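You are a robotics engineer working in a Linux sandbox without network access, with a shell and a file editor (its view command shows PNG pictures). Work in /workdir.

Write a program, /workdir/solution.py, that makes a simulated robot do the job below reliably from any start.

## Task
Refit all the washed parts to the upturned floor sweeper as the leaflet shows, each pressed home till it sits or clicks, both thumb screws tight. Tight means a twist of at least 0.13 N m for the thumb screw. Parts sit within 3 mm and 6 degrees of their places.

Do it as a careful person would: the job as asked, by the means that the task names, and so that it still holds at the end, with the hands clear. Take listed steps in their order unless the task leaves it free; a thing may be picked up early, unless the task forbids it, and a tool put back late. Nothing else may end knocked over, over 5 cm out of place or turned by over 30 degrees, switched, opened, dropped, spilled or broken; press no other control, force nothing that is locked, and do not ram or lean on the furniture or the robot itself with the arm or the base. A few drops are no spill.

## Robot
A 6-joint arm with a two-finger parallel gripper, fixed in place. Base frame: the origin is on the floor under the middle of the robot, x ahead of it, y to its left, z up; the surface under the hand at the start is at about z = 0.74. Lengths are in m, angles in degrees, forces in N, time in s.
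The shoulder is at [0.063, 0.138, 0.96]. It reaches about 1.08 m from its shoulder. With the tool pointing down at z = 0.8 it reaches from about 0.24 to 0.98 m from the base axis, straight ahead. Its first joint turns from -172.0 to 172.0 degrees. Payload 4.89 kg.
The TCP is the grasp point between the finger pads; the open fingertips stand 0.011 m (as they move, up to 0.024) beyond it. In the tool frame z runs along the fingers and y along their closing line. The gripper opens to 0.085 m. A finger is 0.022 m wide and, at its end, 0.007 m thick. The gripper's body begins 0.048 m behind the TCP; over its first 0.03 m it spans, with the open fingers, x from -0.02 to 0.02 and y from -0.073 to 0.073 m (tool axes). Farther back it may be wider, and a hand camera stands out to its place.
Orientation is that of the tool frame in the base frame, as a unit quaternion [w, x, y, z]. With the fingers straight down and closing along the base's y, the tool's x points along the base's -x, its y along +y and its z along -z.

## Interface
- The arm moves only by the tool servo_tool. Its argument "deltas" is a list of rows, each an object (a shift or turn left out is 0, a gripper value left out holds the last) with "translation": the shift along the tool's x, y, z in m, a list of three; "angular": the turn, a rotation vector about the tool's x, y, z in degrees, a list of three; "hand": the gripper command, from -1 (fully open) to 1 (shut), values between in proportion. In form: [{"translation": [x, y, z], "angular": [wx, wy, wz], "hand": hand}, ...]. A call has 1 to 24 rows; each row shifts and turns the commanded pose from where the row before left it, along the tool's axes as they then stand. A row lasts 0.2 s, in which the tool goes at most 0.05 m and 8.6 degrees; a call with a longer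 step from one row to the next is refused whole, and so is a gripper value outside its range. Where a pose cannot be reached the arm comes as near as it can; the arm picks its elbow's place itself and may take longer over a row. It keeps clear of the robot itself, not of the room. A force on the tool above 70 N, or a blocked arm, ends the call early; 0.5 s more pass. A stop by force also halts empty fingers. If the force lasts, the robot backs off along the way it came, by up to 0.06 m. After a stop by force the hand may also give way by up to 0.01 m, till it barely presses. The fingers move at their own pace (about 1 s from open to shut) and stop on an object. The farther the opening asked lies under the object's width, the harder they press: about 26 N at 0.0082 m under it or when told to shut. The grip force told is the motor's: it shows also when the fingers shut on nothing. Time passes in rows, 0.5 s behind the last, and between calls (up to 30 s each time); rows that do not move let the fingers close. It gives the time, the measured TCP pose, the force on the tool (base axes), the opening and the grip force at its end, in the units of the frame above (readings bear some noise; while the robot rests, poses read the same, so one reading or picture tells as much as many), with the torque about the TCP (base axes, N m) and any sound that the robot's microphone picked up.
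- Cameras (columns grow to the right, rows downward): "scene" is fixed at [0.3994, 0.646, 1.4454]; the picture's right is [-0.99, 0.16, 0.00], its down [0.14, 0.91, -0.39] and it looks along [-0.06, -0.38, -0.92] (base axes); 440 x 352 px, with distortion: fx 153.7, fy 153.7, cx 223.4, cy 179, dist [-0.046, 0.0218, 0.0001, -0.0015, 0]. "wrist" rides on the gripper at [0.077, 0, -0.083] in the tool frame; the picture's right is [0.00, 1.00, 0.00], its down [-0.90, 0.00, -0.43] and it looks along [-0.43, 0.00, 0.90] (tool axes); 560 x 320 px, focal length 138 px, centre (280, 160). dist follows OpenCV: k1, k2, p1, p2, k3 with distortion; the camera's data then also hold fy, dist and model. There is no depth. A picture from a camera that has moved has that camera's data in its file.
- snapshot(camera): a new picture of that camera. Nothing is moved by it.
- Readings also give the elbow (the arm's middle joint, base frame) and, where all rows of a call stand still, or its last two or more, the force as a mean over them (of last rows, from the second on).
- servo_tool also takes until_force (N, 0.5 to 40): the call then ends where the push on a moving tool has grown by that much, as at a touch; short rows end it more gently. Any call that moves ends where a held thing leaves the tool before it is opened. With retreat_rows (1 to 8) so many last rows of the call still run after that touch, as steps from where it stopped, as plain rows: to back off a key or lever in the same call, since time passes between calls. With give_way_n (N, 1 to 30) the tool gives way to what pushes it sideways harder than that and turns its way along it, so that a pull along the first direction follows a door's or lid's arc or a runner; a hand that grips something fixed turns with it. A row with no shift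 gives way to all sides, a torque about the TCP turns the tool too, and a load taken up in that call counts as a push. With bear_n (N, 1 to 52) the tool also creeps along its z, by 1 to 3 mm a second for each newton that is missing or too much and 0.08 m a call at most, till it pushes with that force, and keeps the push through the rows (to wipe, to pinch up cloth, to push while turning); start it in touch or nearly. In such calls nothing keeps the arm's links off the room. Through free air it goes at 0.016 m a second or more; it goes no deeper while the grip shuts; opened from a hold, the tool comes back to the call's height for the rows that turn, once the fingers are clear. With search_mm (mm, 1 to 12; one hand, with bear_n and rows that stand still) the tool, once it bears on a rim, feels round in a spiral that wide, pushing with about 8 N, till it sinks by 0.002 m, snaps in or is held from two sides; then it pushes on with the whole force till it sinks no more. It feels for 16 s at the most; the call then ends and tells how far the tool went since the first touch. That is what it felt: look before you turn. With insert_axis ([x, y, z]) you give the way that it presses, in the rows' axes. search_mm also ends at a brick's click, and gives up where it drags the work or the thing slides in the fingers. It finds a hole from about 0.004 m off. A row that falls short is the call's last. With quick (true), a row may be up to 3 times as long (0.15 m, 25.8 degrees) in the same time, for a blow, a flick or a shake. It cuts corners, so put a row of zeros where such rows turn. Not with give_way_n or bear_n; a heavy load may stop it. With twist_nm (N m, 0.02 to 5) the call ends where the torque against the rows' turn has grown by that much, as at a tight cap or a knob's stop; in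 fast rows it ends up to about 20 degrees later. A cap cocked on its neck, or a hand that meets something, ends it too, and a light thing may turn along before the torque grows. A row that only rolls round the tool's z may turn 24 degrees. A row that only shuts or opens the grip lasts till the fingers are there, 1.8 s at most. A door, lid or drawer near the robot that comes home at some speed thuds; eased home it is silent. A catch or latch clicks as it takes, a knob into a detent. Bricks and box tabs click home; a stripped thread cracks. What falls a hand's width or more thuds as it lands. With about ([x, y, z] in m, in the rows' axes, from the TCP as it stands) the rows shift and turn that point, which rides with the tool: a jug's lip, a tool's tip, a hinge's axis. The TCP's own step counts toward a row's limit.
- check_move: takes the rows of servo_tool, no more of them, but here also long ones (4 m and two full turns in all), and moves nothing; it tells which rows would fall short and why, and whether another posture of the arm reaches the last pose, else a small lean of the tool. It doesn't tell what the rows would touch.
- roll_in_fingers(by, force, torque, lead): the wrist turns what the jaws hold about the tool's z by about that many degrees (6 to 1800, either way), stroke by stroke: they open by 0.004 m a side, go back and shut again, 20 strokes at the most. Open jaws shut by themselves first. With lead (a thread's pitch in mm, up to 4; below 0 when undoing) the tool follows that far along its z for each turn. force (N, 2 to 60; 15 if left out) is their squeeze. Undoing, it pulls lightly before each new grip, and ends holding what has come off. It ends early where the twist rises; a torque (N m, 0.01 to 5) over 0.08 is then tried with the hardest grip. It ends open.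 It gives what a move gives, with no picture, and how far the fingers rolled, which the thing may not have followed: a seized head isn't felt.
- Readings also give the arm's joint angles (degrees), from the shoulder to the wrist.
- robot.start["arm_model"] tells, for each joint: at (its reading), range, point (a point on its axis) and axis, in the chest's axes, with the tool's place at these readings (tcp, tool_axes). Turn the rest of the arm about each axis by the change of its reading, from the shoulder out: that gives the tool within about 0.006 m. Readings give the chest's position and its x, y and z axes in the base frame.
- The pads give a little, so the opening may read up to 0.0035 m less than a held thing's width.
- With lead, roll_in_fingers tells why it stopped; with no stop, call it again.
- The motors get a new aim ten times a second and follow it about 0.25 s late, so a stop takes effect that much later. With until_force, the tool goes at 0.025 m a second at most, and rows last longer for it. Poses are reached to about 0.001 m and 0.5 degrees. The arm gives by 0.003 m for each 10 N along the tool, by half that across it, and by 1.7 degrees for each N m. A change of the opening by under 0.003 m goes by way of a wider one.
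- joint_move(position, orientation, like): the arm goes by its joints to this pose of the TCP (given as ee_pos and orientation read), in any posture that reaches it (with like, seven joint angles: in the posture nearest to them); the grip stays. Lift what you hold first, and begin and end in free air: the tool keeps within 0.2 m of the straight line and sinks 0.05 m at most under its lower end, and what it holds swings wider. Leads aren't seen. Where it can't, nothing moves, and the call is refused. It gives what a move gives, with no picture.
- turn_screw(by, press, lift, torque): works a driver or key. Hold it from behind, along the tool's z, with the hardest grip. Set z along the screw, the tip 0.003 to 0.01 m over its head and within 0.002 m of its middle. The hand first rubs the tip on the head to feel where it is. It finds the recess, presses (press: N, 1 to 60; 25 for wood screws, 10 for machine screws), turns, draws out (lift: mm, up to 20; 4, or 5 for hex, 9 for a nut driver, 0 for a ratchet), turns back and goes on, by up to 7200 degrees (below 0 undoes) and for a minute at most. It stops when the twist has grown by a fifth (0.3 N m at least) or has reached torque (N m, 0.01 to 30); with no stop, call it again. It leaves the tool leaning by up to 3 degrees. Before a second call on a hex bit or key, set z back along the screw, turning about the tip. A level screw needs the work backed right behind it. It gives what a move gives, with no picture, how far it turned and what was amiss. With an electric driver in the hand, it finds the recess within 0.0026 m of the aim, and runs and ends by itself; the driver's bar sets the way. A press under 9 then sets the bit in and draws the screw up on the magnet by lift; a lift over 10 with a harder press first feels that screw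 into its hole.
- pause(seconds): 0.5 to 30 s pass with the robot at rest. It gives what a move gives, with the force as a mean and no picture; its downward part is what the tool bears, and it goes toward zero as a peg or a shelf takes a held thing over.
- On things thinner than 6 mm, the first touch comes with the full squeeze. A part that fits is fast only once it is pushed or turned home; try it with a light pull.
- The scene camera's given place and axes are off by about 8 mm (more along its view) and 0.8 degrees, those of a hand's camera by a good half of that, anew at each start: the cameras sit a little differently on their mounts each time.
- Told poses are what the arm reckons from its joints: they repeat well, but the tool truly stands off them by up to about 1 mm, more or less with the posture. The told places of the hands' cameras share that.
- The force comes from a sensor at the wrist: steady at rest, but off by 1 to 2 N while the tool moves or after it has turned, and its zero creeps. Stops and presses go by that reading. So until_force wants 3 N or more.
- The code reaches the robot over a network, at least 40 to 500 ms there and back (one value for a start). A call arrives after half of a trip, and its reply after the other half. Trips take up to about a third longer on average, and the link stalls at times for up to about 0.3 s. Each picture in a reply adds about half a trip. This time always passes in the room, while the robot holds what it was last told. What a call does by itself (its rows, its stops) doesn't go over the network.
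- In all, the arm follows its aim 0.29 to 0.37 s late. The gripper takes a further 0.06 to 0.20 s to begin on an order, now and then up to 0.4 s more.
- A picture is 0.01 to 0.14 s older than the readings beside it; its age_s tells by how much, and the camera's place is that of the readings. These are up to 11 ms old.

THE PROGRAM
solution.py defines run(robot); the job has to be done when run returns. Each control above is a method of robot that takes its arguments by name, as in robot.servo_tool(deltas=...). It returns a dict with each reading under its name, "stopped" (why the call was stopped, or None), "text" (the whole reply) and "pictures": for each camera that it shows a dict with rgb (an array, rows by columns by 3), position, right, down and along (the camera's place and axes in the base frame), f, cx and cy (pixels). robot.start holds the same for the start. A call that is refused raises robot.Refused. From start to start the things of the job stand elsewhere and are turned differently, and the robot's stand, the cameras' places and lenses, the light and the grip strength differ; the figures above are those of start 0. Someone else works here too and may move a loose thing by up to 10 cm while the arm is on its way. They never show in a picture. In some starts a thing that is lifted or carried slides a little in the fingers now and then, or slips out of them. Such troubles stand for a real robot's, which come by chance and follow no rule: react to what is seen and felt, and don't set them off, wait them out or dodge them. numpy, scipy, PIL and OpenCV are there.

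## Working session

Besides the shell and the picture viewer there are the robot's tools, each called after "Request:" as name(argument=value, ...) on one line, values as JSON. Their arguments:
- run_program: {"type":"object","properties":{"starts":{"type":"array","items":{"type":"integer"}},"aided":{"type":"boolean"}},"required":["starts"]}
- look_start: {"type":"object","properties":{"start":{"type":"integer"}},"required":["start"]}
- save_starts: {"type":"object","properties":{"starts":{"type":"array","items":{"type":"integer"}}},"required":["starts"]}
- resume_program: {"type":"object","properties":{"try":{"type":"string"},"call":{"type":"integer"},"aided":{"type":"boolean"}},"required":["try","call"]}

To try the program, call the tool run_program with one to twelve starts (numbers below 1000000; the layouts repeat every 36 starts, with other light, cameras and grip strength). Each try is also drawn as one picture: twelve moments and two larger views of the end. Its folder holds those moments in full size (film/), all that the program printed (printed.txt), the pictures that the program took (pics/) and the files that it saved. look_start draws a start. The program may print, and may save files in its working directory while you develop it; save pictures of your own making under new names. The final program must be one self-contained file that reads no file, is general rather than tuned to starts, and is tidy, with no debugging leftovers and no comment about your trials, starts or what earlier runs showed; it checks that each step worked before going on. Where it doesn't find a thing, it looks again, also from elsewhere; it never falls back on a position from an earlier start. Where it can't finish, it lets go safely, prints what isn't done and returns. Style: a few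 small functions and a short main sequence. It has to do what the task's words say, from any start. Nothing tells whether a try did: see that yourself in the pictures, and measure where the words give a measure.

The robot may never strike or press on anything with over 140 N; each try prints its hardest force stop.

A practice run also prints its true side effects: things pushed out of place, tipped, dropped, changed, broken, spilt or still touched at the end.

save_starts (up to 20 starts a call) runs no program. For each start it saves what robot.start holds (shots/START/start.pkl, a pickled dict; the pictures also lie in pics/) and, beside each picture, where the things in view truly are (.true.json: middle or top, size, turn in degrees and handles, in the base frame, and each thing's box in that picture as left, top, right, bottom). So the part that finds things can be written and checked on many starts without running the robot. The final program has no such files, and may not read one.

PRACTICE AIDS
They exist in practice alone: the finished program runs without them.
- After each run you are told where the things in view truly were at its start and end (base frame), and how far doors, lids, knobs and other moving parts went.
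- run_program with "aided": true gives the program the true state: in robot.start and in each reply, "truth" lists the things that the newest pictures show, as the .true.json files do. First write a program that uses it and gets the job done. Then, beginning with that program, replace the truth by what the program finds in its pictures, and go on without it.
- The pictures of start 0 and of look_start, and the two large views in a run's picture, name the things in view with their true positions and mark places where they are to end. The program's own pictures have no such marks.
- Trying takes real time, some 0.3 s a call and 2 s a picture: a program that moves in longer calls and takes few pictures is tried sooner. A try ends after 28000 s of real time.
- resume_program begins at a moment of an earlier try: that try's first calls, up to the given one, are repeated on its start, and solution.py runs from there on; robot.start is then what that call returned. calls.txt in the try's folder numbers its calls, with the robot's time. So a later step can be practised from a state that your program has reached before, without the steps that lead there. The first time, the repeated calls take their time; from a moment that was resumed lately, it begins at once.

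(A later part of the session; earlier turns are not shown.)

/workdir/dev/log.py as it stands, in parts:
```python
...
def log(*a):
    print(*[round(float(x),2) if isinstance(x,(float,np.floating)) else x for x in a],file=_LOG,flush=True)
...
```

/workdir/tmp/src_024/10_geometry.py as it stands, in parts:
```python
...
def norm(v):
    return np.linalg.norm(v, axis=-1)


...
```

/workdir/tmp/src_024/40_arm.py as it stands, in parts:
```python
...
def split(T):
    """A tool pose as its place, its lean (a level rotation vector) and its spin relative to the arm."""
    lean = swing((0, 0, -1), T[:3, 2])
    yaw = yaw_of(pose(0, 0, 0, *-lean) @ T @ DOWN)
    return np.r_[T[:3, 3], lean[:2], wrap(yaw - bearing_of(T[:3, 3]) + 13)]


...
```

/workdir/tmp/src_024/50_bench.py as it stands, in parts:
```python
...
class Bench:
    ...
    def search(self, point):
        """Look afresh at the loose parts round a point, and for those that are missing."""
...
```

Request:
run_program(starts=[65,66,72,73,74,75,76,77,78,79,80,81], aided=true)

```text
start 65: the program ran to its end; ended at 1170 s after 489 calls; force stops 0; side effects: none; picture: runs/024_start65/film.png
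truly, at the start (base frame, m): floor sweeper body middle [0.369, 0.482, 0.776], turned -46.0 degrees; roller bearing middle [0.255, 0.785, 0.754], turned 162.0 degrees; roller bearing middle [0.178, 0.775, 0.754], turned -63.0 degrees; brush roller middle [0.079, 0.889, 0.757], turned -31.0 degrees; battery pack middle [0.308, 0.713, 0.758], turned 94.0 degrees; battery cover middle [0.2, 0.672, 0.747], turned -46.0 degrees; pleated filter middle [0.646, 0.239, 0.757], turned -18.0 degrees; pleated filter middle [-0.018, 0.802, 0.757], turned -43.0 degrees; wheel unit middle [0.751, 0.54, 0.769], turned -115.0 degrees; corner brush middle [0.344, 0.973, 0.751], turned -169.0 degrees; thumb screw middle [-0.036, 0.716, 0.756], turned 159.0 degrees; wheel unit middle [0.653, 0.419, 0.769], turned 174.0 degrees; corner brush middle [0.79, 0.429, 0.751], turned -162.0 degrees; thumb screw middle [0.085, 0.529, 0.756], turned 43.0 degrees; roller guard middle [0.482, 0.177, 0.753], turned -38.0 degrees; wiper strip middle [0.723, 0.289, 0.753], turned -80.0 degrees
truly, at the end (base frame, m): floor sweeper body middle [0.369, 0.483, 0.776], turned -46.0 degrees; brush roller middle [0.38, 0.494, 0.79], turned -46.0 degrees; battery cover middle [0.324, 0.44, 0.809], turned 133.0 degrees; wheel unit middle [0.462, 0.409, 0.804], turned 134.0 degrees; corner brush middle [0.357, 0.347, 0.813], turned 74.0 degrees; thumb screw middle [0.368, 0.394, 0.813], turned 107.0 degrees; wheel unit middle [0.298, 0.579, 0.804], turned 134.0 degrees; corner brush middle [0.232, 0.477, 0.813], turned -164.0 degrees; thumb screw middle [0.28, 0.486, 0.813], turned 89.0 degrees; roller guard middle [0.38, 0.494, 0.807], turned 134.0 degrees; wiper strip middle [0.414, 0.526, 0.807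], turned 134.0 degrees; front caster middle [0.281, 0.399, 0.811], turned -46.0 degrees; dust cup middle [0.442, 0.553, 0.792], turned -46.0 degrees; dust cup lid middle [0.442, 0.553, 0.817], turned -46.0 degrees; leaflet middle [0.545, 0.754, 0.873], turned -50.0 degrees; roller holder middle [0.081, 0.618, 0.753], turned -45.0 degrees
battery: something is in the way of the fingers
battery: it slipped out of the fingers
cover: it slipped out of the fingers
wheel: it slipped out of the fingers
All parts are fitted and both screws are tight.

start 66: the program ran to its end; ended at 1904 s after 627 calls; force stops 0; side effects: none; picture: runs/024_start66/film.png
truly, at the start (base frame, m): floor sweeper body middle [0.505, 0.419, 0.776], turned -48.0 degrees; roller bearing middle [0.469, 0.724, 0.754], turned -156.0 degrees; roller bearing middle [0.414, 0.864, 0.754], turned -59.0 degrees; brush roller middle [0.07, 0.672, 0.757], turned 88.0 degrees; battery pack middle [0.192, 0.76, 0.758], turned 89.0 degrees; battery cover middle [0.314, 0.603, 0.747], turned -49.0 degrees; pleated filter middle [0.873, 0.334, 0.757], turned 32.0 degrees; pleated filter middle [0.395, 0.638, 0.757], turned -149.0 degrees; wheel unit middle [0.607, 0.213, 0.769], turned 33.0 degrees; corner brush middle [0.362, 0.734, 0.751], turned -73.0 degrees; thumb screw middle [0.313, 0.888, 0.756], turned -70.0 degrees; wheel unit middle [0.775, 0.191, 0.769], turned 135.0 degrees; corner brush middle [0.952, 0.407, 0.751], turned 6.0 degrees; thumb screw middle [0.25, 0.618, 0.752], turned -88.0 degrees; roller guard middle [0.775, 0.019, 0.753], turned 117.0 degrees; wiper strip middle [0.598, 0.138, 0.753], turned -45.0 degrees
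truly, at the end (base frame, m): floor sweeper body middle [0.508, 0.421, 0.776], turned -47.0 degrees; brush roller middle [0.52, 0.431, 0.79], turned -47.0 degrees; battery cover middle [0.463, 0.38, 0.809], turned 133.0 degrees; wheel unit middle [0.439, 0.518, 0.804], turned 132.0 degrees; corner brush middle [0.372, 0.417, 0.813], turned -169.0 degrees; thumb screw middle [0.506, 0.332, 0.813], turned -61.0 degrees; wheel unit middle [0.6, 0.345, 0.804], turned 133.0 degrees; thumb screw middle [0.419, 0.425, 0.813], turned -11.0 degrees; roller guard middle [0.52, 0.432, 0.807], turned 133.0 degrees; wiper strip middle [0.554, 0.464, 0.807], turned -47.0 degrees; front caster middle [0.419, 0.338, 0.811], turned 133.0 degrees; dust cup middle [0.582, 0.49, 0.792], turned 133.0 degrees; dust cup lid middle [0.582, 0.49, 0.818], turned 133.0 degrees; leaflet middle [0.723, 0.61, 0.873], turned -42.0 degrees; roller holder middle [0.222, 0.547, 0.753], turned -45.0 degrees
brush: it slipped out of the fingers
brush: something is in the way of the fingers
brush: something is in the way of the fingers
brush: something is in the way of the fingers
brush: it stands -6 mm proud
brush: it slipped out of the fingers
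brush: it stands 8 mm proud
brush: something is in the way of the fingers
brush: something is in the way of the fingers
Stopped: the brush could not be fitted. Not fitted: brush

start 72: the program ran to its end; ended at 1399 s after 472 calls; force stops 0; side effects: none; picture: runs/024_start72/film.png
truly, at the start (base frame, m): floor sweeper body middle [0.395, 0.452, 0.776], turned -45.0 degrees; roller bearing middle [0.108, 0.483, 0.754], turned 17.0 degrees; roller bearing middle [0.323, 0.695, 0.754], turned -75.0 degrees; brush roller middle [0.134, 0.603, 0.762], turned -44.0 degrees; battery pack middle [0.212, 0.679, 0.758], turned -6.0 degrees; battery cover middle [-0.026, 0.747, 0.747], turned 59.0 degrees; pleated filter middle [0.808, 0.18, 0.757], turned 146.0 degrees; pleated filter middle [0.358, 0.765, 0.757], turned -115.0 degrees; wheel unit middle [0.633, 0.37, 0.769], turned 76.0 degrees; corner brush middle [0.21, 0.869, 0.751], turned 175.0 degrees; thumb screw middle [0.177, 0.482, 0.756], turned -47.0 degrees; wheel unit middle [0.811, 0.421, 0.769], turned -101.0 degrees; corner brush middle [0.742, 0.223, 0.751], turned -117.0 degrees; thumb screw middle [0.17, 0.758, 0.756], turned -179.0 degrees; roller guard middle [0.514, 0.138, 0.753], turned -40.0 degrees; wiper strip middle [0.695, 0.275, 0.753], turned -145.0 degrees
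truly, at the end (base frame, m): floor sweeper body middle [0.389, 0.459, 0.776], turned -42.0 degrees; brush roller middle [0.4, 0.471, 0.79], turned 138.0 degrees; battery pack middle [0.348, 0.413, 0.794], turned -42.0 degrees; battery cover middle [-0.026, 0.747, 0.747], turned 59.0 degrees; wheel unit middle [0.633, 0.37, 0.769], turned 76.0 degrees; corner brush middle [0.21, 0.869, 0.751], turned 175.0 degrees; thumb screw middle [0.177, 0.482, 0.756], turned -47.0 degrees; wheel unit middle [0.811, 0.421, 0.769], turned -101.0 degrees; corner brush middle [0.742, 0.223, 0.751], turned -117.0 degrees; thumb screw middle [0.17, 0.758, 0.756], turned -179.0 degrees; roller guard middle [0.4, 0.471, 0.807], turned -42.0 degrees; wiper strip middle [0.431, 0.506, 0.807], turned 138.0 degrees; front caster middle [0.261, 0.596, 0.761], turned 80.0 degrees; leaflet middle [0.651, 0.653, 0.873], turned -45.0 degrees; roller holder middle [0.122, 0.59, 0.753], turned -44.0 degrees
guard: it slipped out of the fingers
battery: it slipped out of the fingers
filter: it slipped out of the fingers
filter: it is stuck
filter: something is in the way of the fingers
filter: something is in the way of the fingers
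filter: something is in the way of the fingers
filter: something is in the way of the fingers
filter: something is in the way of the fingers
filter: something is in the way of the fingers
filter: something is in the way of the fingers
Stopped: the filter could not be fitted. Not fitted: filter, lid, cover, screw, screw, caster, wheel, wheel, brush, brush

start 73: the program ran to its end; ended at 1367 s after 560 calls; force stops 0; side effects: none; picture: runs/024_start73/film.png
truly, at the start (base frame, m): floor sweeper body middle [0.394, 0.401, 0.776], turned -43.0 degrees; roller bearing middle [0.447, 0.856, 0.754], turned 102.0 degrees; roller bearing middle [0.364, 0.823, 0.754], turned 119.0 degrees; brush roller middle [0.16, 0.556, 0.762], turned -45.0 degrees; battery pack middle [0.329, 0.889, 0.758], turned -120.0 degrees; battery cover middle [0.228, 0.605, 0.747], turned -51.0 degrees; pleated filter middle [0.709, 0.109, 0.757], turned 124.0 degrees; pleated filter middle [0.038, 0.662, 0.757], turned -46.0 degrees; wheel unit middle [0.724, 0.3, 0.769], turned -42.0 degrees; corner brush middle [0.228, 0.864, 0.751], turned -46.0 degrees; thumb screw middle [0.238, 0.74, 0.756], turned -120.0 degrees; wheel unit middle [0.789, 0.423, 0.769], turned -54.0 degrees; corner brush middle [0.898, 0.302, 0.751], turned -103.0 degrees; thumb screw middle [0.262, 0.656, 0.756], turned -117.0 degrees; roller guard middle [0.601, 0.083, 0.753], turned 127.0 degrees; wiper strip middle [0.567, 0.231, 0.753], turned -44.0 degrees
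truly, at the end (base frame, m): floor sweeper body middle [0.392, 0.397, 0.776], turned -43.0 degrees; brush roller middle [0.403, 0.409, 0.79], turned 137.0 degrees; battery cover middle [0.35, 0.352, 0.809], turned -43.0 degrees; wheel unit middle [0.316, 0.49, 0.804], turned -43.0 degrees; corner brush middle [0.253, 0.372, 0.813], turned -44.0 degrees; thumb screw middle [0.396, 0.308, 0.813], turned -88.0 degrees; wheel unit middle [0.489, 0.329, 0.804], turned -43.0 degrees; corner brush middle [0.376, 0.257, 0.813], turned -43.0 degrees; thumb screw middle [0.302, 0.396, 0.813], turned -87.0 degrees; roller guard middle [0.403, 0.409, 0.807], turned 137.0 degrees; wiper strip middle [0.435, 0.443, 0.807], turned -43.0 degrees; front caster middle [0.309, 0.309, 0.811], turned 137.0 degrees; dust cup middle [0.461, 0.472, 0.792], turned 137.0 degrees; dust cup lid middle [0.461, 0.472, 0.817], turned -43.0 degrees; roller holder middle [0.148, 0.544, 0.753], turned -46.0 degrees; leaflet middle [0.634, 0.647, 0.873], turned -33.0 degrees
battery: it slipped out of the fingers
battery: it does not sit well in the fingers
filter: the fingers missed it
screw: it slipped out of the fingers
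caster: it slipped out of the fingers
All parts are fitted and both screws are tight.

start 74: the program ran to its end; ended at 1032 s after 426 calls; force stops 0; side effects: none; picture: runs/024_start74/film.png
truly, at the start (base frame, m): floor sweeper body middle [0.395, 0.452, 0.776], turned -45.0 degrees; roller bearing middle [0.271, 0.863, 0.754], turned -119.0 degrees; roller bearing middle [0.256, 0.806, 0.754], turned 162.0 degrees; brush roller middle [0.124, 0.593, 0.762], turned -53.0 degrees; battery pack middle [0.2, 0.768, 0.758], turned -29.0 degrees; battery cover middle [0.223, 0.623, 0.747], turned -44.0 degrees; pleated filter middle [0.429, 0.205, 0.757], turned 115.0 degrees; pleated filter middle [-0.036, 0.72, 0.757], turned 59.0 degrees; wheel unit middle [0.717, 0.178, 0.769], turned 43.0 degrees; corner brush middle [0.286, 0.692, 0.751], turned 41.0 degrees; thumb screw middle [0.344, 0.666, 0.756], turned -59.0 degrees; wheel unit middle [0.656, 0.41, 0.769], turned -130.0 degrees; corner brush middle [0.708, 0.333, 0.751], turned -121.0 degrees; thumb screw middle [0.278, 0.308, 0.756], turned 21.0 degrees; roller guard middle [0.555, 0.117, 0.753], turned -45.0 degrees; wiper strip middle [0.562, 0.209, 0.753], turned -57.0 degrees
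truly, at the end (base frame, m): floor sweeper body middle [0.396, 0.451, 0.776], turned -45.0 degrees; brush roller middle [0.407, 0.463, 0.79], turned 135.0 degrees; battery cover middle [0.352, 0.407, 0.809], turned 135.0 degrees; wheel unit middle [0.324, 0.546, 0.804], turned 135.0 degrees; corner brush middle [0.268, 0.434, 0.813], turned 74.0 degrees; thumb screw middle [0.397, 0.362, 0.813], turned 52.0 degrees; wheel unit middle [0.49, 0.379, 0.804], turned -45.0 degrees; corner brush middle [0.375, 0.312, 0.813], turned -45.0 degrees; thumb screw middle [0.307, 0.453, 0.813], turned 100.0 degrees; roller guard middle [0.407, 0.463, 0.807], turned -45.0 degrees; wiper strip middle [0.441, 0.496, 0.807], turned -45.0 degrees; front caster middle [0.31, 0.366, 0.811], turned 135.0 degrees; dust cup middle [0.468, 0.523, 0.792], turned 135.0 degrees; dust cup lid middle [0.468, 0.523, 0.817], turned -45.0 degrees; leaflet middle [0.561, 0.712, 0.873], turned -48.0 degrees; roller holder middle [0.111, 0.583, 0.753], turned -53.0 degrees
battery: the fingers missed it
brush: it slipped out of the fingers
All parts are fitted and both screws are tight.

start 75: the program ran to its end; ended at 2633 s after 763 calls; force stops 0; side effects: none; picture: runs/024_start75/film.png
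truly, at the start (base frame, m): floor sweeper body middle [0.434, 0.494, 0.776], turned -44.0 degrees; roller bearing middle [0.073, 0.78, 0.754], turned -120.0 degrees; roller bearing middle [0.34, 0.757, 0.754], turned 108.0 degrees; brush roller middle [0.15, 0.651, 0.762], turned -44.0 degrees; battery pack middle [0.42, 0.912, 0.758], turned 147.0 degrees; battery cover middle [0.236, 0.665, 0.747], turned -48.0 degrees; pleated filter middle [0.908, 0.225, 0.757], turned 4.0 degrees; pleated filter middle [0.2, 0.884, 0.757], turned -14.0 degrees; wheel unit middle [0.74, 0.317, 0.769], turned -32.0 degrees; corner brush middle [0.255, 0.792, 0.751], turned -52.0 degrees; thumb screw middle [0.125, 0.545, 0.756], turned 116.0 degrees; wheel unit middle [0.668, 0.405, 0.769], turned -44.0 degrees; corner brush middle [0.866, 0.481, 0.751], turned 140.0 degrees; thumb screw middle [0.213, 0.454, 0.756], turned -130.0 degrees; roller guard middle [0.534, 0.208, 0.753], turned -51.0 degrees; wiper strip middle [0.671, 0.197, 0.753], turned -47.0 degrees
truly, at the end (base frame, m): floor sweeper body middle [0.434, 0.495, 0.776], turned -47.0 degrees; brush roller middle [0.446, 0.506, 0.79], turned 133.0 degrees; battery cover middle [0.389, 0.454, 0.809], turned 133.0 degrees; wheel unit middle [0.74, 0.317, 0.769], turned -32.0 degrees; corner brush middle [0.255, 0.792, 0.751], turned -52.0 degrees; thumb screw middle [0.433, 0.406, 0.813], turned 164.0 degrees; wheel unit middle [0.671, 0.419, 0.769], turned -47.0 degrees; corner brush middle [0.866, 0.481, 0.751], turned 140.0 degrees; thumb screw middle [0.345, 0.499, 0.813], turned -105.0 degrees; roller guard middle [0.445, 0.506, 0.807], turned -47.0 degrees; wiper strip middle [0.48, 0.539, 0.807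], turned -47.0 degrees; front caster middle [0.351, 0.407, 0.813], turned -128.0 degrees; dust cup middle [0.508, 0.566, 0.792], turned 134.0 degrees; dust cup lid middle [0.508, 0.566, 0.817], turned -47.0 degrees; leaflet middle [0.631, 0.731, 0.873], turned -47.0 degrees; roller holder middle [0.139, 0.64, 0.753], turned -44.0 degrees
bearing: it slipped out of the fingers
bearing: something is in the way of the fingers
bearing: the fingers missed it
bearing: something is in the way of the fingers
bearing: something is in the way of the fingers
bearing: something is in the way of the fingers
bearing: something is in the way of the fingers
bearing: something is in the way of the fingers
bearing: something is in the way of the fingers
roller: it slipped out of the fingers
roller: it slipped out of the fingers
cup: it slipped out of the fingers
cup: it slipped out of the fingers
caster: it slipped out of the fingers
caster: the fingers missed it
caster: the fingers missed it
caster: the fingers missed it
caster: the fingers missed it
caster: the fingers missed it
caster: the fingers missed it
caster: the fingers missed it
caster: the fingers missed it
caster: the fingers missed it
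caster: the fingers missed it
caster: the fingers missed it
caster: the fingers missed it
caster: the fingers missed it
Stopped: the caster could not be fitted. Not fitted: caster, wheel, wheel, brush, brush

start 76: the program ran to its end; ended at 1354 s after 462 calls; force stops 0; side effects: none; picture: runs/024_start76/film.png
truly, at the start (base frame, m): floor sweeper body middle [0.446, 0.343, 0.776], turned -43.0 degrees; roller bearing middle [0.273, 0.459, 0.754], turned -124.0 degrees; roller bearing middle [0.343, 0.665, 0.754], turned 29.0 degrees; brush roller middle [0.175, 0.463, 0.762], turned -49.0 degrees; battery pack middle [0.381, 0.59, 0.758], turned -33.0 degrees; battery cover middle [0.35, 0.758, 0.747], turned -138.0 degrees; pleated filter middle [0.739, 0.139, 0.757], turned 131.0 degrees; pleated filter middle [0.233, 0.677, 0.757], turned 171.0 degrees; wheel unit middle [0.713, 0.077, 0.769], turned 45.0 degrees; corner brush middle [0.27, 0.559, 0.751], turned -28.0 degrees; thumb screw middle [0.312, 0.479, 0.756], turned 26.0 degrees; wheel unit middle [0.724, 0.283, 0.769], turned -154.0 degrees; corner brush middle [0.801, -0.002, 0.751], turned -56.0 degrees; thumb screw middle [0.337, 0.185, 0.756], turned 78.0 degrees; roller guard middle [0.54, 0.036, 0.753], turned -45.0 degrees; wiper strip middle [0.605, 0.093, 0.753], turned 143.0 degrees
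truly, at the end (base frame, m): floor sweeper body middle [0.455, 0.322, 0.776], turned -50.0 degrees; brush roller middle [0.468, 0.332, 0.79], turned 130.0 degrees; battery pack middle [0.407, 0.282, 0.794], turned 130.0 degrees; battery cover middle [0.35, 0.758, 0.747], turned -138.0 degrees; pleated filter middle [0.516, 0.406, 0.792], turned 130.0 degrees; pleated filter middle [0.399, 0.582, 0.757], turned -82.0 degrees; corner brush middle [0.27, 0.559, 0.751], turned -28.0 degrees; thumb screw middle [0.312, 0.479, 0.756], turned 26.0 degrees; wheel unit middle [0.724, 0.283, 0.769], turned -154.0 degrees; thumb screw middle [0.337, 0.185, 0.756], turned 78.0 degrees; roller guard middle [0.467, 0.332, 0.807], turned -50.0 degrees; wiper strip middle [0.503, 0.362, 0.807], turned 130.0 degrees; front caster middle [0.113, 0.748, 0.761], turned 171.0 degrees; dust cup middle [0.533, 0.387, 0.792], turned -50.0 degrees; dust cup lid middle [0.916, 0.166, 0.746], turned 146.0 degrees; leaflet middle [0.633, 0.582, 0.873], turned -46.0 degrees
bearing: the fingers missed it
battery: it slipped out of the fingers
filter: it slipped out of the fingers
filter: it slipped out of the fingers
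filter: the fingers missed it
filter: the fingers missed it
filter: the fingers missed it
filter: the fingers missed it
filter: the fingers missed it
filter: the fingers missed it
filter: the fingers missed it
filter: the fingers missed it
filter: the fingers missed it
filter: the fingers missed it
filter: the fingers missed it
filter: the fingers missed it
filter: the fingers missed it
Stopped: the filter could not be fitted. Not fitted: filter, lid, cover, screw, screw, caster, wheel, wheel, brush, brush

start 77: the program ran to its end; ended at 682 s after 224 calls; force stops 0; side effects: none; picture: runs/024_start77/film.png
truly, at the start (base frame, m): floor sweeper body middle [0.44, 0.401, 0.776], turned -45.0 degrees; roller bearing middle [0.325, 0.8, 0.754], turned 34.0 degrees; brush roller middle [0.123, 0.789, 0.757], turned -28.0 degrees; battery pack middle [0.36, 0.892, 0.758], turned 144.0 degrees; battery cover middle [0.248, 0.592, 0.747], turned -48.0 degrees; pleated filter middle [0.525, 0.158, 0.757], turned -44.0 degrees; pleated filter middle [0.402, 0.78, 0.757], turned 178.0 degrees; wheel unit middle [0.733, 0.216, 0.769], turned -116.0 degrees; thumb screw middle [0.203, 0.435, 0.756], turned -91.0 degrees; wheel unit middle [0.676, 0.322, 0.769], turned -61.0 degrees; corner brush middle [0.774, 0.291, 0.751], turned -79.0 degrees; thumb screw middle [0.178, 0.523, 0.76], turned -140.0 degrees; roller guard middle [0.612, 0.044, 0.753], turned 133.0 degrees; wiper strip middle [0.573, 0.212, 0.753], turned -50.0 degrees; front caster middle [0.223, 0.799, 0.761], turned 34.0 degrees; dust cup middle [0.611, 0.255, 0.762], turned -51.0 degrees
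truly, at the end (base frame, m): floor sweeper body middle [0.44, 0.401, 0.776], turned -45.0 degrees; roller bearing middle [0.508, 0.356, 0.786], turned 135.0 degrees; roller bearing middle [0.395, 0.469, 0.786], turned 135.0 degrees; brush roller middle [0.452, 0.412, 0.79], turned 135.0 degrees; battery pack middle [0.36, 0.892, 0.758], turned 144.0 degrees; battery cover middle [0.249, 0.591, 0.747], turned -48.0 degrees; pleated filter middle [0.525, 0.158, 0.757], turned -44.0 degrees; wheel unit middle [0.719, 0.208, 0.769], turned -115.0 degrees; corner brush middle [0.277, 0.683, 0.751], turned -62.0 degrees; wheel unit middle [0.676, 0.322, 0.77], turned -61.0 degrees; corner brush middle [0.774, 0.291, 0.751], turned -79.0 degrees; thumb screw middle [0.177, 0.522, 0.76], turned -139.0 degrees; roller guard middle [0.684, 0.201, 0.802], turned 141.0 degrees; wiper strip middle [0.573, 0.212, 0.753], turned -50.0 degrees; front caster middle [0.223, 0.799, 0.761], turned 34.0 degrees; dust cup middle [0.605, 0.252, 0.762], turned -51.0 degrees
roller: it slipped out of the fingers
guard: it slipped out of the fingers
guard: it slipped out of the fingers
guard: the fingers missed it
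Stopped: no guard is to be seen. Not fitted: guard, wiper, cup, battery, filter, filter, lid, cover, screw, screw, caster, wheel, wheel, brush, brush

start 78: the program ran to its end; ended at 1898 s after 631 calls; force stops 0; side effects: none; picture: runs/024_start78/film.png
truly, at the start (base frame, m): floor sweeper body middle [0.507, 0.428, 0.776], turned -46.0 degrees; roller bearing middle [0.175, 0.729, 0.754], turned 6.0 degrees; roller bearing middle [0.229, 0.744, 0.754], turned 73.0 degrees; brush roller middle [0.235, 0.56, 0.762], turned -45.0 degrees; battery pack middle [0.427, 0.673, 0.758], turned 117.0 degrees; battery cover middle [0.329, 0.642, 0.747], turned -43.0 degrees; pleated filter middle [0.754, 0.238, 0.757], turned -145.0 degrees; pleated filter middle [0.2, 0.817, 0.757], turned -83.0 degrees; wheel unit middle [0.917, 0.246, 0.769], turned 171.0 degrees; corner brush middle [0.338, 0.838, 0.751], turned 3.0 degrees; thumb screw middle [0.189, 0.474, 0.756], turned 180.0 degrees; wheel unit middle [0.718, 0.34, 0.769], turned 137.0 degrees; corner brush middle [0.807, 0.31, 0.751], turned -149.0 degrees; thumb screw middle [0.107, 0.628, 0.756], turned 120.0 degrees; roller guard middle [0.61, 0.135, 0.753], turned -40.0 degrees; wiper strip middle [0.66, 0.24, 0.753], turned -60.0 degrees
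truly, at the end (base frame, m): floor sweeper body middle [0.504, 0.427, 0.776], turned -45.0 degrees; brush roller middle [0.517, 0.439, 0.79], turned 135.0 degrees; battery pack middle [0.46, 0.383, 0.794], turned -46.0 degrees; wheel unit middle [0.917, 0.246, 0.769], turned 171.0 degrees; corner brush middle [0.338, 0.838, 0.751], turned 3.0 degrees; thumb screw middle [0.189, 0.474, 0.756], turned 180.0 degrees; wheel unit middle [0.718, 0.34, 0.769], turned 137.0 degrees; corner brush middle [0.807, 0.31, 0.751], turned -149.0 degrees; thumb screw middle [0.107, 0.628, 0.756], turned 120.0 degrees; roller guard middle [0.516, 0.438, 0.807], turned -46.0 degrees; wiper strip middle [0.549, 0.471, 0.807], turned -46.0 degrees; front caster middle [0.363, 0.718, 0.761], turned -147.0 degrees; dust cup middle [0.577, 0.498, 0.792], turned 134.0 degrees; dust cup lid middle [0.577, 0.498, 0.817], turned -46.0 degrees; leaflet middle [0.749, 0.611, 0.873], turned -41.0 degrees; roller holder middle [0.222, 0.548, 0.753], turned -45.0 degrees
bearing: it slipped out of the fingers
cover: it slipped out of the fingers
cover: it slipped out of the fingers
cover: it slipped out of the fingers
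cover: something is in the way of the fingers
cover: it would not go in
cover: it slipped out of the fingers
cover: it would not go in
cover: it would not go in
cover: it would not go in
cover: it would not go in
cover: it slipped out of the fingers
cover: it would not go in
cover: it slipped out of the fingers
cover: it would not go in
cover: it slipped out of the fingers
Stopped: the cover could not be fitted. Not fitted: cover, screw, screw, caster, wheel, wheel, brush, brush

start 79: the program ran to its end; ended at 1611 s after 512 calls; force stops 0; side effects: none; picture: runs/024_start79/film.png
truly, at the start (base frame, m): floor sweeper body middle [0.504, 0.484, 0.776], turned -39.0 degrees; roller bearing middle [0.333, 0.75, 0.754], turned 139.0 degrees; roller bearing middle [0.424, 0.784, 0.754], turned 109.0 degrees; brush roller middle [0.235, 0.622, 0.762], turned -46.0 degrees; battery pack middle [0.375, 0.826, 0.758], turned -169.0 degrees; battery cover middle [0.394, 0.663, 0.747], turned 46.0 degrees; pleated filter middle [0.916, 0.364, 0.757], turned 140.0 degrees; pleated filter middle [0.124, 0.745, 0.757], turned 103.0 degrees; wheel unit middle [0.732, 0.24, 0.769], turned 138.0 degrees; corner brush middle [0.295, 0.699, 0.751], turned -49.0 degrees; thumb screw middle [0.396, 0.962, 0.756], turned 137.0 degrees; wheel unit middle [0.736, 0.397, 0.769], turned -38.0 degrees; corner brush middle [0.81, 0.316, 0.751], turned -24.0 degrees; thumb screw middle [0.196, 0.869, 0.756], turned 122.0 degrees; roller guard middle [0.634, 0.188, 0.753], turned -52.0 degrees; wiper strip middle [0.788, 0.152, 0.753], turned 44.0 degrees
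truly, at the end (base frame, m): floor sweeper body middle [0.507, 0.484, 0.776], turned -42.0 degrees; roller bearing middle [0.459, 0.55, 0.786], turned -42.0 degrees; roller bearing middle [0.577, 0.443, 0.786], turned 138.0 degrees; brush roller middle [0.21, 0.778, 0.757], turned -46.0 degrees; battery pack middle [0.375, 0.826, 0.758], turned -169.0 degrees; battery cover middle [0.393, 0.665, 0.747], turned 45.0 degrees; pleated filter middle [0.916, 0.364, 0.757], turned 140.0 degrees; pleated filter middle [0.124, 0.745, 0.757], turned 103.0 degrees; wheel unit middle [0.732, 0.24, 0.769], turned 138.0 degrees; corner brush middle [0.295, 0.699, 0.751], turned -49.0 degrees; thumb screw middle [0.396, 0.962, 0.756], turned 137.0 degrees; corner brush middle [0.81, 0.316, 0.751], turned -24.0 degrees; thumb screw middle [0.196, 0.869, 0.756], turned 122.0 degrees; roller guard middle [0.634, 0.188, 0.753], turned -52.0 degrees; wiper strip middle [0.788, 0.152, 0.753], turned 44.0 degrees; front caster middle [0.326, 0.928, 0.761], turned 9.0 degrees
bearing: it slipped out of the fingers
bearing: it slipped out of the fingers
bearing: it slipped out of the fingers
roller: it stands 8 mm proud
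roller: it stands 8 mm proud
roller: it slipped out of the fingers
roller: it stands 8 mm proud
roller: it stands 8 mm proud
roller: it slipped out of the fingers
roller: it slipped out of the fingers
roller: it stands 8 mm proud
Stopped: the roller could not be fitted. Not fitted: roller, guard, wiper, cup, battery, filter, filter, lid, cover, screw, screw, caster, wheel, wheel, brush, brush

start 80: the program ran to its end; ended at 1301 s after 523 calls; force stops 0; side effects: none; picture: runs/024_start80/film.png
truly, at the start (base frame, m): floor sweeper body middle [0.486, 0.522, 0.776], turned -44.0 degrees; roller bearing middle [0.203, 0.901, 0.754], turned 174.0 degrees; roller bearing middle [0.418, 0.788, 0.754], turned -99.0 degrees; brush roller middle [0.112, 0.909, 0.757], turned 45.0 degrees; battery pack middle [0.343, 0.763, 0.758], turned 174.0 degrees; battery cover middle [0.27, 0.715, 0.747], turned -37.0 degrees; pleated filter middle [0.728, 0.118, 0.757], turned -176.0 degrees; pleated filter middle [0.172, 0.797, 0.757], turned -73.0 degrees; wheel unit middle [0.875, 0.308, 0.769], turned 156.0 degrees; corner brush middle [0.324, 0.888, 0.751], turned -21.0 degrees; thumb screw middle [0.142, 0.722, 0.76], turned 17.0 degrees; wheel unit middle [0.718, 0.443, 0.769], turned -58.0 degrees; corner brush middle [0.806, 0.38, 0.751], turned 26.0 degrees; thumb screw middle [0.27, 0.651, 0.752], turned 51.0 degrees; roller guard middle [0.597, 0.2, 0.753], turned -42.0 degrees; wiper strip middle [0.602, 0.305, 0.753], turned -53.0 degrees
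truly, at the end (base frame, m): floor sweeper body middle [0.486, 0.522, 0.776], turned -44.0 degrees; brush roller middle [0.497, 0.534, 0.79], turned -44.0 degrees; battery cover middle [0.442, 0.478, 0.809], turned 136.0 degrees; wheel unit middle [0.582, 0.451, 0.804], turned 136.0 degrees; corner brush middle [0.467, 0.383, 0.813], turned -43.0 degrees; thumb screw middle [0.489, 0.433, 0.813], turned 44.0 degrees; wheel unit middle [0.413, 0.616, 0.804], turned -44.0 degrees; corner brush middle [0.35, 0.512, 0.813], turned -166.0 degrees; thumb screw middle [0.397, 0.523, 0.813], turned -41.0 degrees; roller guard middle [0.497, 0.534, 0.807], turned -44.0 degrees; wiper strip middle [0.53, 0.567, 0.807], turned -44.0 degrees; front caster middle [0.402, 0.436, 0.811], turned -44.0 degrees; dust cup middle [0.557, 0.595, 0.792], turned -44.0 degrees; dust cup lid middle [0.557, 0.595, 0.817], turned -44.0 degrees; leaflet middle [0.689, 0.727, 0.873], turned -47.0 degrees; roller holder middle [0.142, 0.673, 0.753], turned -50.0 degrees
wiper: it slipped out of the fingers
filter: it slipped out of the fingers
caster: the fingers missed it
brush: it slipped out of the fingers
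All parts are fitted and both screws are tight.

start 81: the program ran to its end; ended at 861 s after 353 calls; force stops 0; side effects: none; picture: runs/024_start81/film.png
truly, at the start (base frame, m): floor sweeper body middle [0.438, 0.411, 0.776], turned -44.0 degrees; roller bearing middle [0.263, 0.782, 0.754], turned -32.0 degrees; roller bearing middle [0.257, 0.719, 0.754], turned 3.0 degrees; brush roller middle [0.164, 0.56, 0.762], turned -45.0 degrees; battery pack middle [0.363, 0.736, 0.758], turned -12.0 degrees; battery cover middle [0.247, 0.594, 0.747], turned -54.0 degrees; pleated filter middle [0.704, 0.126, 0.757], turned -57.0 degrees; pleated filter middle [0.064, 0.7, 0.757], turned -76.0 degrees; wheel unit middle [0.714, 0.018, 0.769], turned 62.0 degrees; corner brush middle [0.162, 0.748, 0.751], turned 67.0 degrees; thumb screw middle [0.074, 0.538, 0.756], turned 42.0 degrees; wheel unit middle [0.768, 0.374, 0.769], turned -41.0 degrees; corner brush middle [0.859, 0.313, 0.751], turned 174.0 degrees; thumb screw middle [0.232, 0.353, 0.756], turned -60.0 degrees; roller guard middle [0.549, 0.127, 0.753], turned -47.0 degrees; wiper strip middle [0.604, 0.252, 0.753], turned -34.0 degrees
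truly, at the end (base frame, m): floor sweeper body middle [0.438, 0.411, 0.776], turned -44.0 degrees; brush roller middle [0.449, 0.423, 0.79], turned 136.0 degrees; battery cover middle [0.395, 0.367, 0.809], turned 135.0 degrees; corner brush middle [0.162, 0.748, 0.751], turned 67.0 degrees; thumb screw middle [0.349, 0.412, 0.813], turned 22.0 degrees; wheel unit middle [0.768, 0.374, 0.769], turned -41.0 degrees; roller guard middle [0.449, 0.423, 0.807], turned -44.0 degrees; wiper strip middle [0.482, 0.457, 0.807], turned -45.0 degrees; front caster middle [0.49, 0.834, 0.761], turned 113.0 degrees; dust cup middle [0.509, 0.485, 0.792], turned 135.0 degrees; dust cup lid middle [0.509, 0.485, 0.817], turned 136.0 degrees; leaflet middle [0.635, 0.617, 0.873], turned -45.0 degrees; roller holder middle [0.152, 0.548, 0.753], turned -45.0 degrees
screw: it slipped out of the fingers
screw: it slipped out of the fingers
screw: it is stuck
Stopped: no screw is to be seen. Not fitted: screw, caster, wheel, wheel, brush, brush
```

```bash
cd /workdir; cat > ev <<'E'
#!/bin/bash
# ev RUN kind [n]: the events of one kind's steps
./lg runs/$1 | sed -E 's/ servo//; s/until_force: /uf/; s/ g [0-9.]+ ?/ /; s/ F \[[^]]*\]//; s/\.[0-9]+([] ])/\1/g' | awk -v k=$2 '/^=====/{on=($2==k)} on' | grep -E "=====|TROUBLE|^grip|nudge|(recheck|found .) $2|DROP|left the|proud|uf|bear_n" | grep -v "=====" | cut -c1-135 | sed -n "${3:-1,60}p"
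E
sed -i 's/; s\/\\.\[0-9\]+(\[\] \])\/\\1\/g/; s\/([0-9]{2})\\.[0-9]*\/\\1\/g/' ev; chmod +x ev; cat ev | head -3; ./ev 024_start66 brush 1,70
```

```text
#!/bin/bash
# ev RUN kind [n]: the events of one kind's steps
./lg runs/$1 | sed -E 's/ servo//; s/until_force: /uf/; s/ g [0-9.]+ ?/ /; s/ F \[[^]]*\]//; s/([0-9]{2})\.[0-9]*/\1/g' | awk -v k=$2 '/^=====/{on=($2==k)} on' | grep -E "=====|TROUBLE|^grip|nudge|(recheck|found .) $2|DROP|left the|proud|uf|bear_n" | grep -v "=====" | cut -c1-135 | sed -n "${3:-1,60}p"
recheck brush 0.9 [0.45 0.4 0. 0. -0. 0.13] TRUE [-5.8 3.3 11] yaw 59 tilt 0 foot -62
grip brush 0.02 True [-0. -7.7 28 0. -0. 90] [-84 -106 -0. 0. 0. -0.]
 #369 12 {uf6} p [374 730 767] w 33 
 #375 10 {uf5} p [363 406 839] w 23 STOP7 
 #376 6 {uf8} p [362 406 839] w 23 STOP4 
 #377 2 {bear_n: 9, search_mm: 2.5, insert_axis: [0.0, 0.0, 1.0]} p [364 405 829] w 23 STOP2: it sank and bears again, or is held from 
 #383 7 {uf20} p [370 411 841] w 0.0 STOP7 
proud [-0.28] snap
recheck brush 0.65 [-0.56 -1.3 -0. 0. 0. 3.66] TRUE [2.2 -5.7 11] yaw 2.2 tilt 0 foot -62
grip brush 190 False [6.02 3.48 28 5.24 -19 29] [831 181 740 0. 0. 45]
 #390 13 {uf6} p [955 415 769] w 45 
 #394 12 p [833 187 879] w 0.0 DROP: left the tool 
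TROUBLE it slipped out of the fingers
recheck brush 0.0 [0. 0. -0. -0. -0. -0.] TRUE [30 71 11] yaw -22 tilt 180 foot -62
found 0 brush 0.67 [805 247 740 0. -0. 83] TRUE [5.1 2.7 11] yaw -60 tilt 180 foot -62
recheck brush 0.76 [-9.03 1.09 10 78 2.08 106] TRUE [0.5 -8.8 11] yaw 20 tilt 180 foot -62
grip brush 182 False [17 9.96 23 -51 -13 -142] [775 209 740 0. 0. 165]
 #408 12 {uf6} p [810 250 777] w 33 
 #412 12 {uf4} p [757 204 791] w 22 STOP3 
recheck brush 0.9 [-29 -12 10 77 -1.12 103] TRUE [-6.7 4. 10] yaw 84 tilt 180 foot -62
grip brush 83 True [9.53 5.5 27 -13 -3.5 -149] [84 -106 -0. -0. 0. -120]
 #422 13 {uf6} p [790 228 795] w 33 STOP13: the arm was blocked (forearm on something outside) {the forearm leant on something, up to 8
TROUBLE something is in the way of the fingers
recheck brush 0.66 [0.24 -0.92 0.57 -0.36 -0.21 -0.19] TRUE [-6.9 4.8 10] yaw 84 tilt 180 foot -62
recheck brush 0.84 [0.14 -0.04 -0.22 -0.54 -0.31 -0.28] TRUE [-7. 4.8 10] yaw 85 tilt 180 foot -62
grip brush 112 True [9.53 5.5 27 -13 -3.5 -149] [84 -106 -0. -0. 0. -120]
 #436 13 {uf6} p [789 228 791] w 27 STOP13: the arm was blocked (forearm on something outside) {the forearm leant on something, up to 7
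TROUBLE something is in the way of the fingers
recheck brush 0.69 [-0.23 -0.1 0.56 0.67 0.39 0.35] TRUE [-6.8 5. 9.9] yaw 84 tilt 180 foot -62
recheck brush 0.8 [0.18 0.29 -0.66 -0.31 -0.18 -0.16] TRUE [-7. 4.7 10] yaw 84 tilt 180 foot -62
grip brush 141 True [9.53 5.5 27 -13 -3.5 -149] [84 -106 -0. -0. 0. -120]
 #450 13 {uf6} p [793 229 780] w 33 {the forearm leant on something, up to 63 N: , hardest press of base, trunk or arm so far: 78 N}
TROUBLE something is in the way of the fingers
recheck brush 0.66 [-0.15 0.22 0.04 2.45 1.42 1.28] TRUE [-7. 5. 10] yaw 81 tilt 180 foot -62
recheck brush 0.82 [0.18 -0.06 -0.27 -2.42 -1.39 -1.26] TRUE [-7. 4.5 10] yaw 84 tilt 180 foot -62
grip brush 170 True [9.53 5.5 27 -13 -3.5 -149] [84 -106 -0. -0. 0. -120]
nudge -158 [835 256 769 -0. -0. -41] [-56 -63 0.]
 #463 16 {uf6} p [835 257 769] w 0.0 {hardest press of base, trunk or arm so far: 78 N}
 #464 19 {uf10} p [779 193 769] w 0.0 {hardest press of base, trunk or arm so far: 78 N}
recheck brush 0.85 [-1.45 -1.68 4.64 -5.87 -3.39 -3.06] 
grip brush 83 True [9.53 5.5 27 -13 -3.5 -149] [84 -106 -0. -0. 0. -120]
 #472 13 {uf6} p [752 189 775] w 34 {the forearm leant on something, up to 31 N: , hardest press of base, trunk or arm so far: 78 N}
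 #479 11 {uf5} p [479 278 850] w 22 STOP4 {hardest press of base, trunk or arm so far: 78 N}
 #480 11 {uf8} p [478 278 848] w 22 STOP5 {hardest press of base, trunk or arm so far: 78 N}
 #481 10 {uf8} p [478 278 848] w 22 STOP4 {hardest press of base, trunk or arm so far: 78 N}
 #482 2 {bear_n: 9, search_mm: 2.5, insert_axis: [0.17, 0.0, 0.99]} p [481 284 834] w 22 STOP2: it sank and bears again, or is held fro
 #488 7 {uf20} p [488 286 849] w 0.0 STOP5 {hardest press of base, trunk or arm so far: 78 N}
 #489 2 {bear_n: 20, search_mm: 4.0} p [488 288 846] w 0.0 {the tool went since the first touch: [0.0001, 0.0015, -0.0036], hardest pre
proud [4.51] 
 #492 7 {uf35} p [488 287 846] w 0.0 STOP7 {hardest press of base, trunk or arm so far: 78 N}
 #493 2 {bear_n: 35, search_mm: 7.0} p [490 281 835] w 0.0 STOP2: it sank and bears again, or is held from two sides {the tool went sin
proud [-6.29] 
TROUBLE it stands -6 mm proud
recheck brush 1.23 [-10 -20 22 16 -179 0.01] TRUE [6.2 3.1 10] yaw 59 tilt 180 foot 0
recheck brush 1.24 [0.04 0.2 -0. -0. 0. 0.07] TRUE [6.1 2.9 10] yaw 59 tilt 180 foot 0
grip brush 408 False [-20 12 -0.5 -139 37 80] [624 174 750 72 13 -86]
 #507 13 {uf6} p [479 289 824] w 33 {hardest press of base, trunk or arm so far: 78 N}
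 #509 10 {uf12} p [479 289 849] w 23 {hardest press of base, trunk or arm so far: 78 N}
 #512 12 {uf4} p [631 183 772] w 23 STOP11 {hardest press of base, trunk or arm so far: 78 N}
recheck brush 0.82 [0.83 -0.72 2.4 -0.27 0.15 0.14] TRUE [5.5 3.8 11] yaw 67 tilt 69 foot -91
grip brush 83 True [-9.53 5.5 27 -2.62 -9.77 -29] [84 -106 -0. 0. -0. 120]
 #522 13 {uf6} p [610 156 771] w 33 {hardest press of base, trunk or arm so far: 78 N}
 #526 8 p [593 171 880] w 0.0 DROP: left the tool {hardest press of base, trunk or arm so far: 78 N}
TROUBLE it slipped out of the fingers
recheck brush 0.0 [-0. -0. 0. -0. 0. 0.] TRUE [16 48 -20] yaw -48 tilt 180 foot -62
found 0 brush 0.55 [668 185 740 0. 0. 7.85] TRUE [-6.9 2. 11] yaw 64 tilt 180 foot -62
recheck brush 0.8 [4.92 2.69 10 34 -55 2.82] TRUE [-5.9 3.4 9.8] yaw 85 tilt 180 foot -62
grip brush 181 False [12 7.1 26 -5.24 19 29] [662 181 740 0. 0. 45]
 #540 12 {uf6} p [658 176 773] w 34 {hardest press of base, trunk or arm so far: 78 N}
 #544 12 {uf4} p [666 195 793] w 23 STOP3 {hardest press of base, trunk or arm so far: 78 N}
```

```bash
cd /workdir && sed -i "s/s\/ servo\/\/;/s\/ servo\/\/; s\/\\\\{hardest.*\/\/;/" ev && grep -l "leant on" runs/*/log.txt; echo 72; ./ev 024_start72 filter 7,36; echo 76; ./ev 024_start76 filter 1,40 | tail -22; echo 75;  ./ev 024_start75 caster 1,16; echo 81; ./ev 024_start81 screw 1,40 | tail -14
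```

```text
runs/018_start6/log.txt
runs/024_start66/log.txt
runs/024_start73/log.txt
72
proud [-0.05] 
recheck filter 0.89 [-0.02 -0.29 -0. 0. -0. -0.25] TRUE [0.1 0. 17] yaw 0.5 tilt 0 foot -62
grip filter 0.07 True [0. 0. 47 -0. -0. -90] [26 102 -28 -0. 0. 180]
 #231 12 {uf6} p [358 765 787] w 21 
 #235 15 p [486 505 885] w 0.0 DROP: left the tool 
TROUBLE it slipped out of the fingers
recheck filter 1.2 [7.17 -12 12 -91 -35 -12] TRUE [-0.5 0.2 17] yaw -0.0 tilt 97 foot -22
recheck filter 1.11 [-0.76 0.99 0.16 0.47 0.48 0.64] TRUE [0.2 -0.6 17] yaw 0.6 tilt 97 foot -22
grip filter 324 False [-0. -12 19 46 46 -80] [597 260 740 0. 0. 90]
 #248 12 {uf6} p [480 501 822] w 85 
 #250 10 {uf12} p [480 502 835] w 53 STOP8 {heard: pop}
TROUBLE it is stuck
recheck filter 1.17 [2.95 8.16 -2.44 2.68 9.3 -21] TRUE [-0.3 0.7 16] yaw 0.1 tilt 91 foot -20
recheck filter 1.18 [-0.21 0.92 -0.01 1.24 0.6 -2.47] TRUE [-0.2 0.2 16] yaw 0.7 tilt 91 foot -20
grip filter 326 False [-0. -10 21 39 39 -83] [597 260 740 0. 0. 90]
 #264 12 {uf6} p [475 509 823] w 85 
 #266 10 {uf12} p [476 508 847] w 51 
 #269 12 {uf4} p [612 261 772] w 51 STOP7 
recheck filter 0.12 [2.45 -5.74 0. 0. -0. -3.06] TRUE [-0.6 -10 20] yaw 2.8 tilt 6 foot -62
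recheck filter 0.04 [2.62 -2.34 -0. -0. 0. -4.61] TRUE [-0.2 -13 20] yaw 4.3 tilt 6 foot -62
found 0 filter 0.77 [613 263 740 0. 0. 89] TRUE [-0.2 -0.2 20] yaw 0.3 tilt 6 foot -62
recheck filter 0.44 [0.13 -0.29 0. -0. -0. -2.7] TRUE [-0.3 0.1 20] yaw 3.0 tilt 6 foot -62
grip filter 0.07 True [0. 0. 47 -0. -0. -90] [26 102 -28 -0. 0. 180]
 #310 13 {uf6} p [614 263 814] w 22 STOP9 
TROUBLE something is in the way of the fingers
recheck filter 0.42 [0.06 0.68 0. -0. 0. 2.4] TRUE [-0.4 -0.5 20] yaw 0.6 tilt 6 foot -62
recheck filter 0.41 [0.21 -0.15 -0. 0. -0. -2.1] TRUE [-0.6 -0.4 20] yaw 2.7 tilt 6 foot -62
grip filter 10 True [-0. 0. 47 0. -0. 0.] [26 102 -28 -0. -0. 0.]
 #323 13 {uf6} p [614 263 813] w 27 STOP9 
TROUBLE something is in the way of the fingers
76
recheck filter 0.34 [-4.91 -0.26 -0. 0. 0. -2.14] TRUE [-30 4.2 -10] yaw -5.0 tilt 0 foot -28
recheck filter 0.41 [-2.54 -0.92 0. -0. -0. -5.75] TRUE [-28 2.3 -10] yaw 0.7 tilt 0 foot -28
grip filter 112 False [0. 0. 28 -0. -0. -90] [552 87 740 0. 0. 135]
 #260 12 {uf6} p [479 458 830] w 59 
TROUBLE the fingers missed it
recheck filter 0.37 [-5.28 3.49 0. 0. -0. -1.69] TRUE [-23 -2.6 -9.] yaw 2.4 tilt 0 foot -27
recheck filter 0.37 [-2.75 1.75 -0. -0. 0. -7.94] TRUE [-19 -7.1 -9.] yaw 10 tilt 0 foot -27
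grip filter 140 False [0. 0. 28 -0. -0. -90] [552 87 740 0. 0. 135]
 #275 12 {uf6} p [480 448 830] w 52 
TROUBLE the fingers missed it
recheck filter 0.35 [-4.22 -0.58 0. 0. 0. -1.04] TRUE [-21 -7.8 -10] yaw 9.4 tilt 0 foot -28
recheck filter 0.36 [-0.44 -5.48 -0. 0. -0. -3.66] TRUE [-20 -3.6 -10] yaw 13 tilt 0 foot -28
grip filter 133 False [0. 0. 27 -0. -0. -90] [552 87 740 0. 0. 135]
 #290 12 {uf6} p [488 448 828] w 71 
TROUBLE the fingers missed it
recheck filter 0.34 [1.3 0.79 -0. -0. -0. -11] TRUE [-25 -10 -10] yaw 23 tilt 0 foot -28
recheck filter 0.34 [-2.11 0.96 0. -0. -0. -3.06] TRUE [-22 -12 -10] yaw 26 tilt 0 foot -28
grip filter 141 False [-0. 0. 47 0. -0. 0.] [552 87 740 0. 0. -45]
 #306 12 {uf6} p [486 446 849] w 27 
TROUBLE the fingers missed it
recheck filter 0.34 [1.44 -0.3 -0. 0. 0. 1.26] TRUE [-24 -11 -10] yaw 25 tilt 0 foot -28
recheck filter 0.34 [-1.85 1.86 -0. -0. 0. 2.5] TRUE [-23 -12 -10] yaw 22 tilt 0 foot -28
75
recheck caster 1.38 [-0.11 -0.03 0. 0. -0. 0.69] 
grip caster 0.01 True [-0. -0. 38 0. -0. 90] [0. -121 -12 -0. -0. 0.]
 #541 13 {uf6} p [388 724 778] w 40 
 #545 14 p [350 440 880] w 0.0 DROP: left the tool 
TROUBLE it slipped out of the fingers
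recheck caster 0.78 [-37 -3.57 -0. 0. 0. 135] 
recheck caster 1.02 [34 19 0. -0. 0. 36] 
grip caster 109 False [-0. 0. 38 0. -0. 0.] [257 685 740 0. 0. 0.]
 #558 13 {uf6} p [298 496 841] w 40 
TROUBLE the fingers missed it
recheck caster 0.62 [0.4 -4.85 0. -0. 0. -1.73] 
recheck caster 0.62 [4.49 0.32 -0. 0. -0. -4.25] 
grip caster 109 False [0. 0. 38 -0. -0. -90] [257 685 740 0. 0. 180]
 #574 12 {uf6} p [298 502 840] w 40 
TROUBLE the fingers missed it
recheck caster 0.63 [-3.99 -1.01 0. -0. 0. 3.32] 
81
 #264 13 {uf6} p [74 536 786] w 34 
 #268 19 p [347 411 866] w 0.0 DROP: left the tool 
TROUBLE it slipped out of the fingers
recheck screw 1.28 [0.12 1.16 -5.75 -0.51 0.11 0.54] TRUE [-0.8 -0.3 17] yaw 49 tilt 0 foot -4
recheck screw 1.2 [-0.62 -1.18 5.74 0.51 -0.1 -3.42] TRUE [-0.3 1. 12] yaw 53 tilt 0 foot -4
grip screw 109 False [0. -0. 45 0. -0. 127] [273 612 740 -0. -0. -150]
 #281 12 {uf6} p [348 411 846] w 34 
 #283 10 {uf12} p [348 411 846] w 23 STOP3 
TROUBLE it is stuck
recheck screw 1.35 [0.45 0.18 -5.35 -0.6 -0.15 -2.12] TRUE [-1.1 0.2 17] yaw 55 tilt 0 foot -4
recheck screw 1.19 [-0.65 -1.25 0.14 -2.38 -0.13 -5.28] TRUE [-0.5 0.7 17] yaw 60 tilt 0 foot -4
 #297 8 {uf6} p [349 411 844] w 34 
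 #302 7 {uf20} p [348 410 853] w 0.0 STOP6 
proud [0.25] 
```

```bash
cd /workdir && cat > tmp/sl.py <<'E'
import re,glob,numpy as np
n=0;steps=0
for f in sorted(glob.glob('runs/0[12]*/log.txt')):
    k=None;sw=None;t=None
    for l in open(f):
        if l.startswith('sweeper'): sw=np.array(re.search(r'\[(.*?)\]',l)[1].split()[:2],float); n+=1
        if l.startswith('====='): k=l.split()[1]
        if l.startswith('in hand'): steps+=1; t=last
        m=re.search(r' p \[(.*?)\]',l)
        if m: last=np.array(m[1].split(),float)
        if 'left the tool' in l and 'DROP' not in l and sw is not None and t is not None:
            print(f[5:-8],k,re.search(r'servo (\d+)',l)[1],re.search(r'STOP(\d+)',l)[1],'r=%.0f'%np.linalg.norm(last[:2]-sw),'moved %.0f'%np.linalg.norm((last-t)[:2]),'z %.0f'%(last[2]-t[2]))
print(n,steps)
E
python3 tmp/sl.py; grep -E "screw|missing" runs/024_start81/log.txt | head -8 | cut -c1-150;  grep -E "screw" runs/024_start81/log.txt | tail -4 | cut -c1-150
```

```text
found 0 screw 1.31 [ 74.07 538.68 740.     0.    -0.   -10.08] TRUE [ 0.  -0.7 16. ] yaw 52.1 tilt 0 foot -62
found 0 screw 1.22 [231.37 354.   740.     0.     0.    23.46] TRUE [ 0.2 -1.2 16. ] yaw -83.5 tilt 0 foot -62
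missing []
===== screw [231.37 354.   740.     0.     0.    23.46]
recheck screw 1.42 [ 0.32 -1.95 -0.   -0.   -0.    3.15] TRUE [-0.1  0.8 16. ] yaw -86.6 tilt 0 foot -62
grip screw 0.01 True [-0.   -0.   45.47  0.   -0.   22.5 ] [-64. -62.  -9.  -0.  -0.  15.]
recheck screw 0.0 [0. 0. 0. 0. 0. 0.] TRUE [-205.9  165.1   16. ] yaw 40.5 tilt 0 foot -62
===== screw [ 74.07 538.68 740.     0.    -0.   -10.08]
grip screw 109.65 False [  0.    -0.    45.47   0.    -0.   127.5 ] [ 273.06  612.06  740.     -0.     -0.   -150.  ]
recheck screw 1.35 [ 0.45  0.18 -5.35 -0.6  -0.15 -2.12] TRUE [-1.1  0.2 17.5] yaw 55.5 tilt 0 foot -4
===== screw [348.46 410.86 796.55  -0.71   0.42 -94.46]
recheck screw 1.19 [-0.65 -1.25  0.14 -2.38 -0.13 -5.28] TRUE [-0.5  0.7 17.4] yaw 60.7 tilt 0 foot -4Traceback (most recent call last):
  File "/workdir/tmp/sl.py", line 12, in <module>
    print(f[5:-8],k,re.search(r'servo (\d+)',l)[1],re.search(r'STOP(\d+)',l)[1],'r=%.0f'%np.linalg.norm(last[:2]-sw),'moved %.0f'%np.linalg.norm((last-t)[:2]),'z %.0f'%(last[2]-t[2]))
                                                   ~~~~~~~~~~~~~~~~~~~~~~~~~^^^
TypeError: 'NoneType' object is not subscriptable
```

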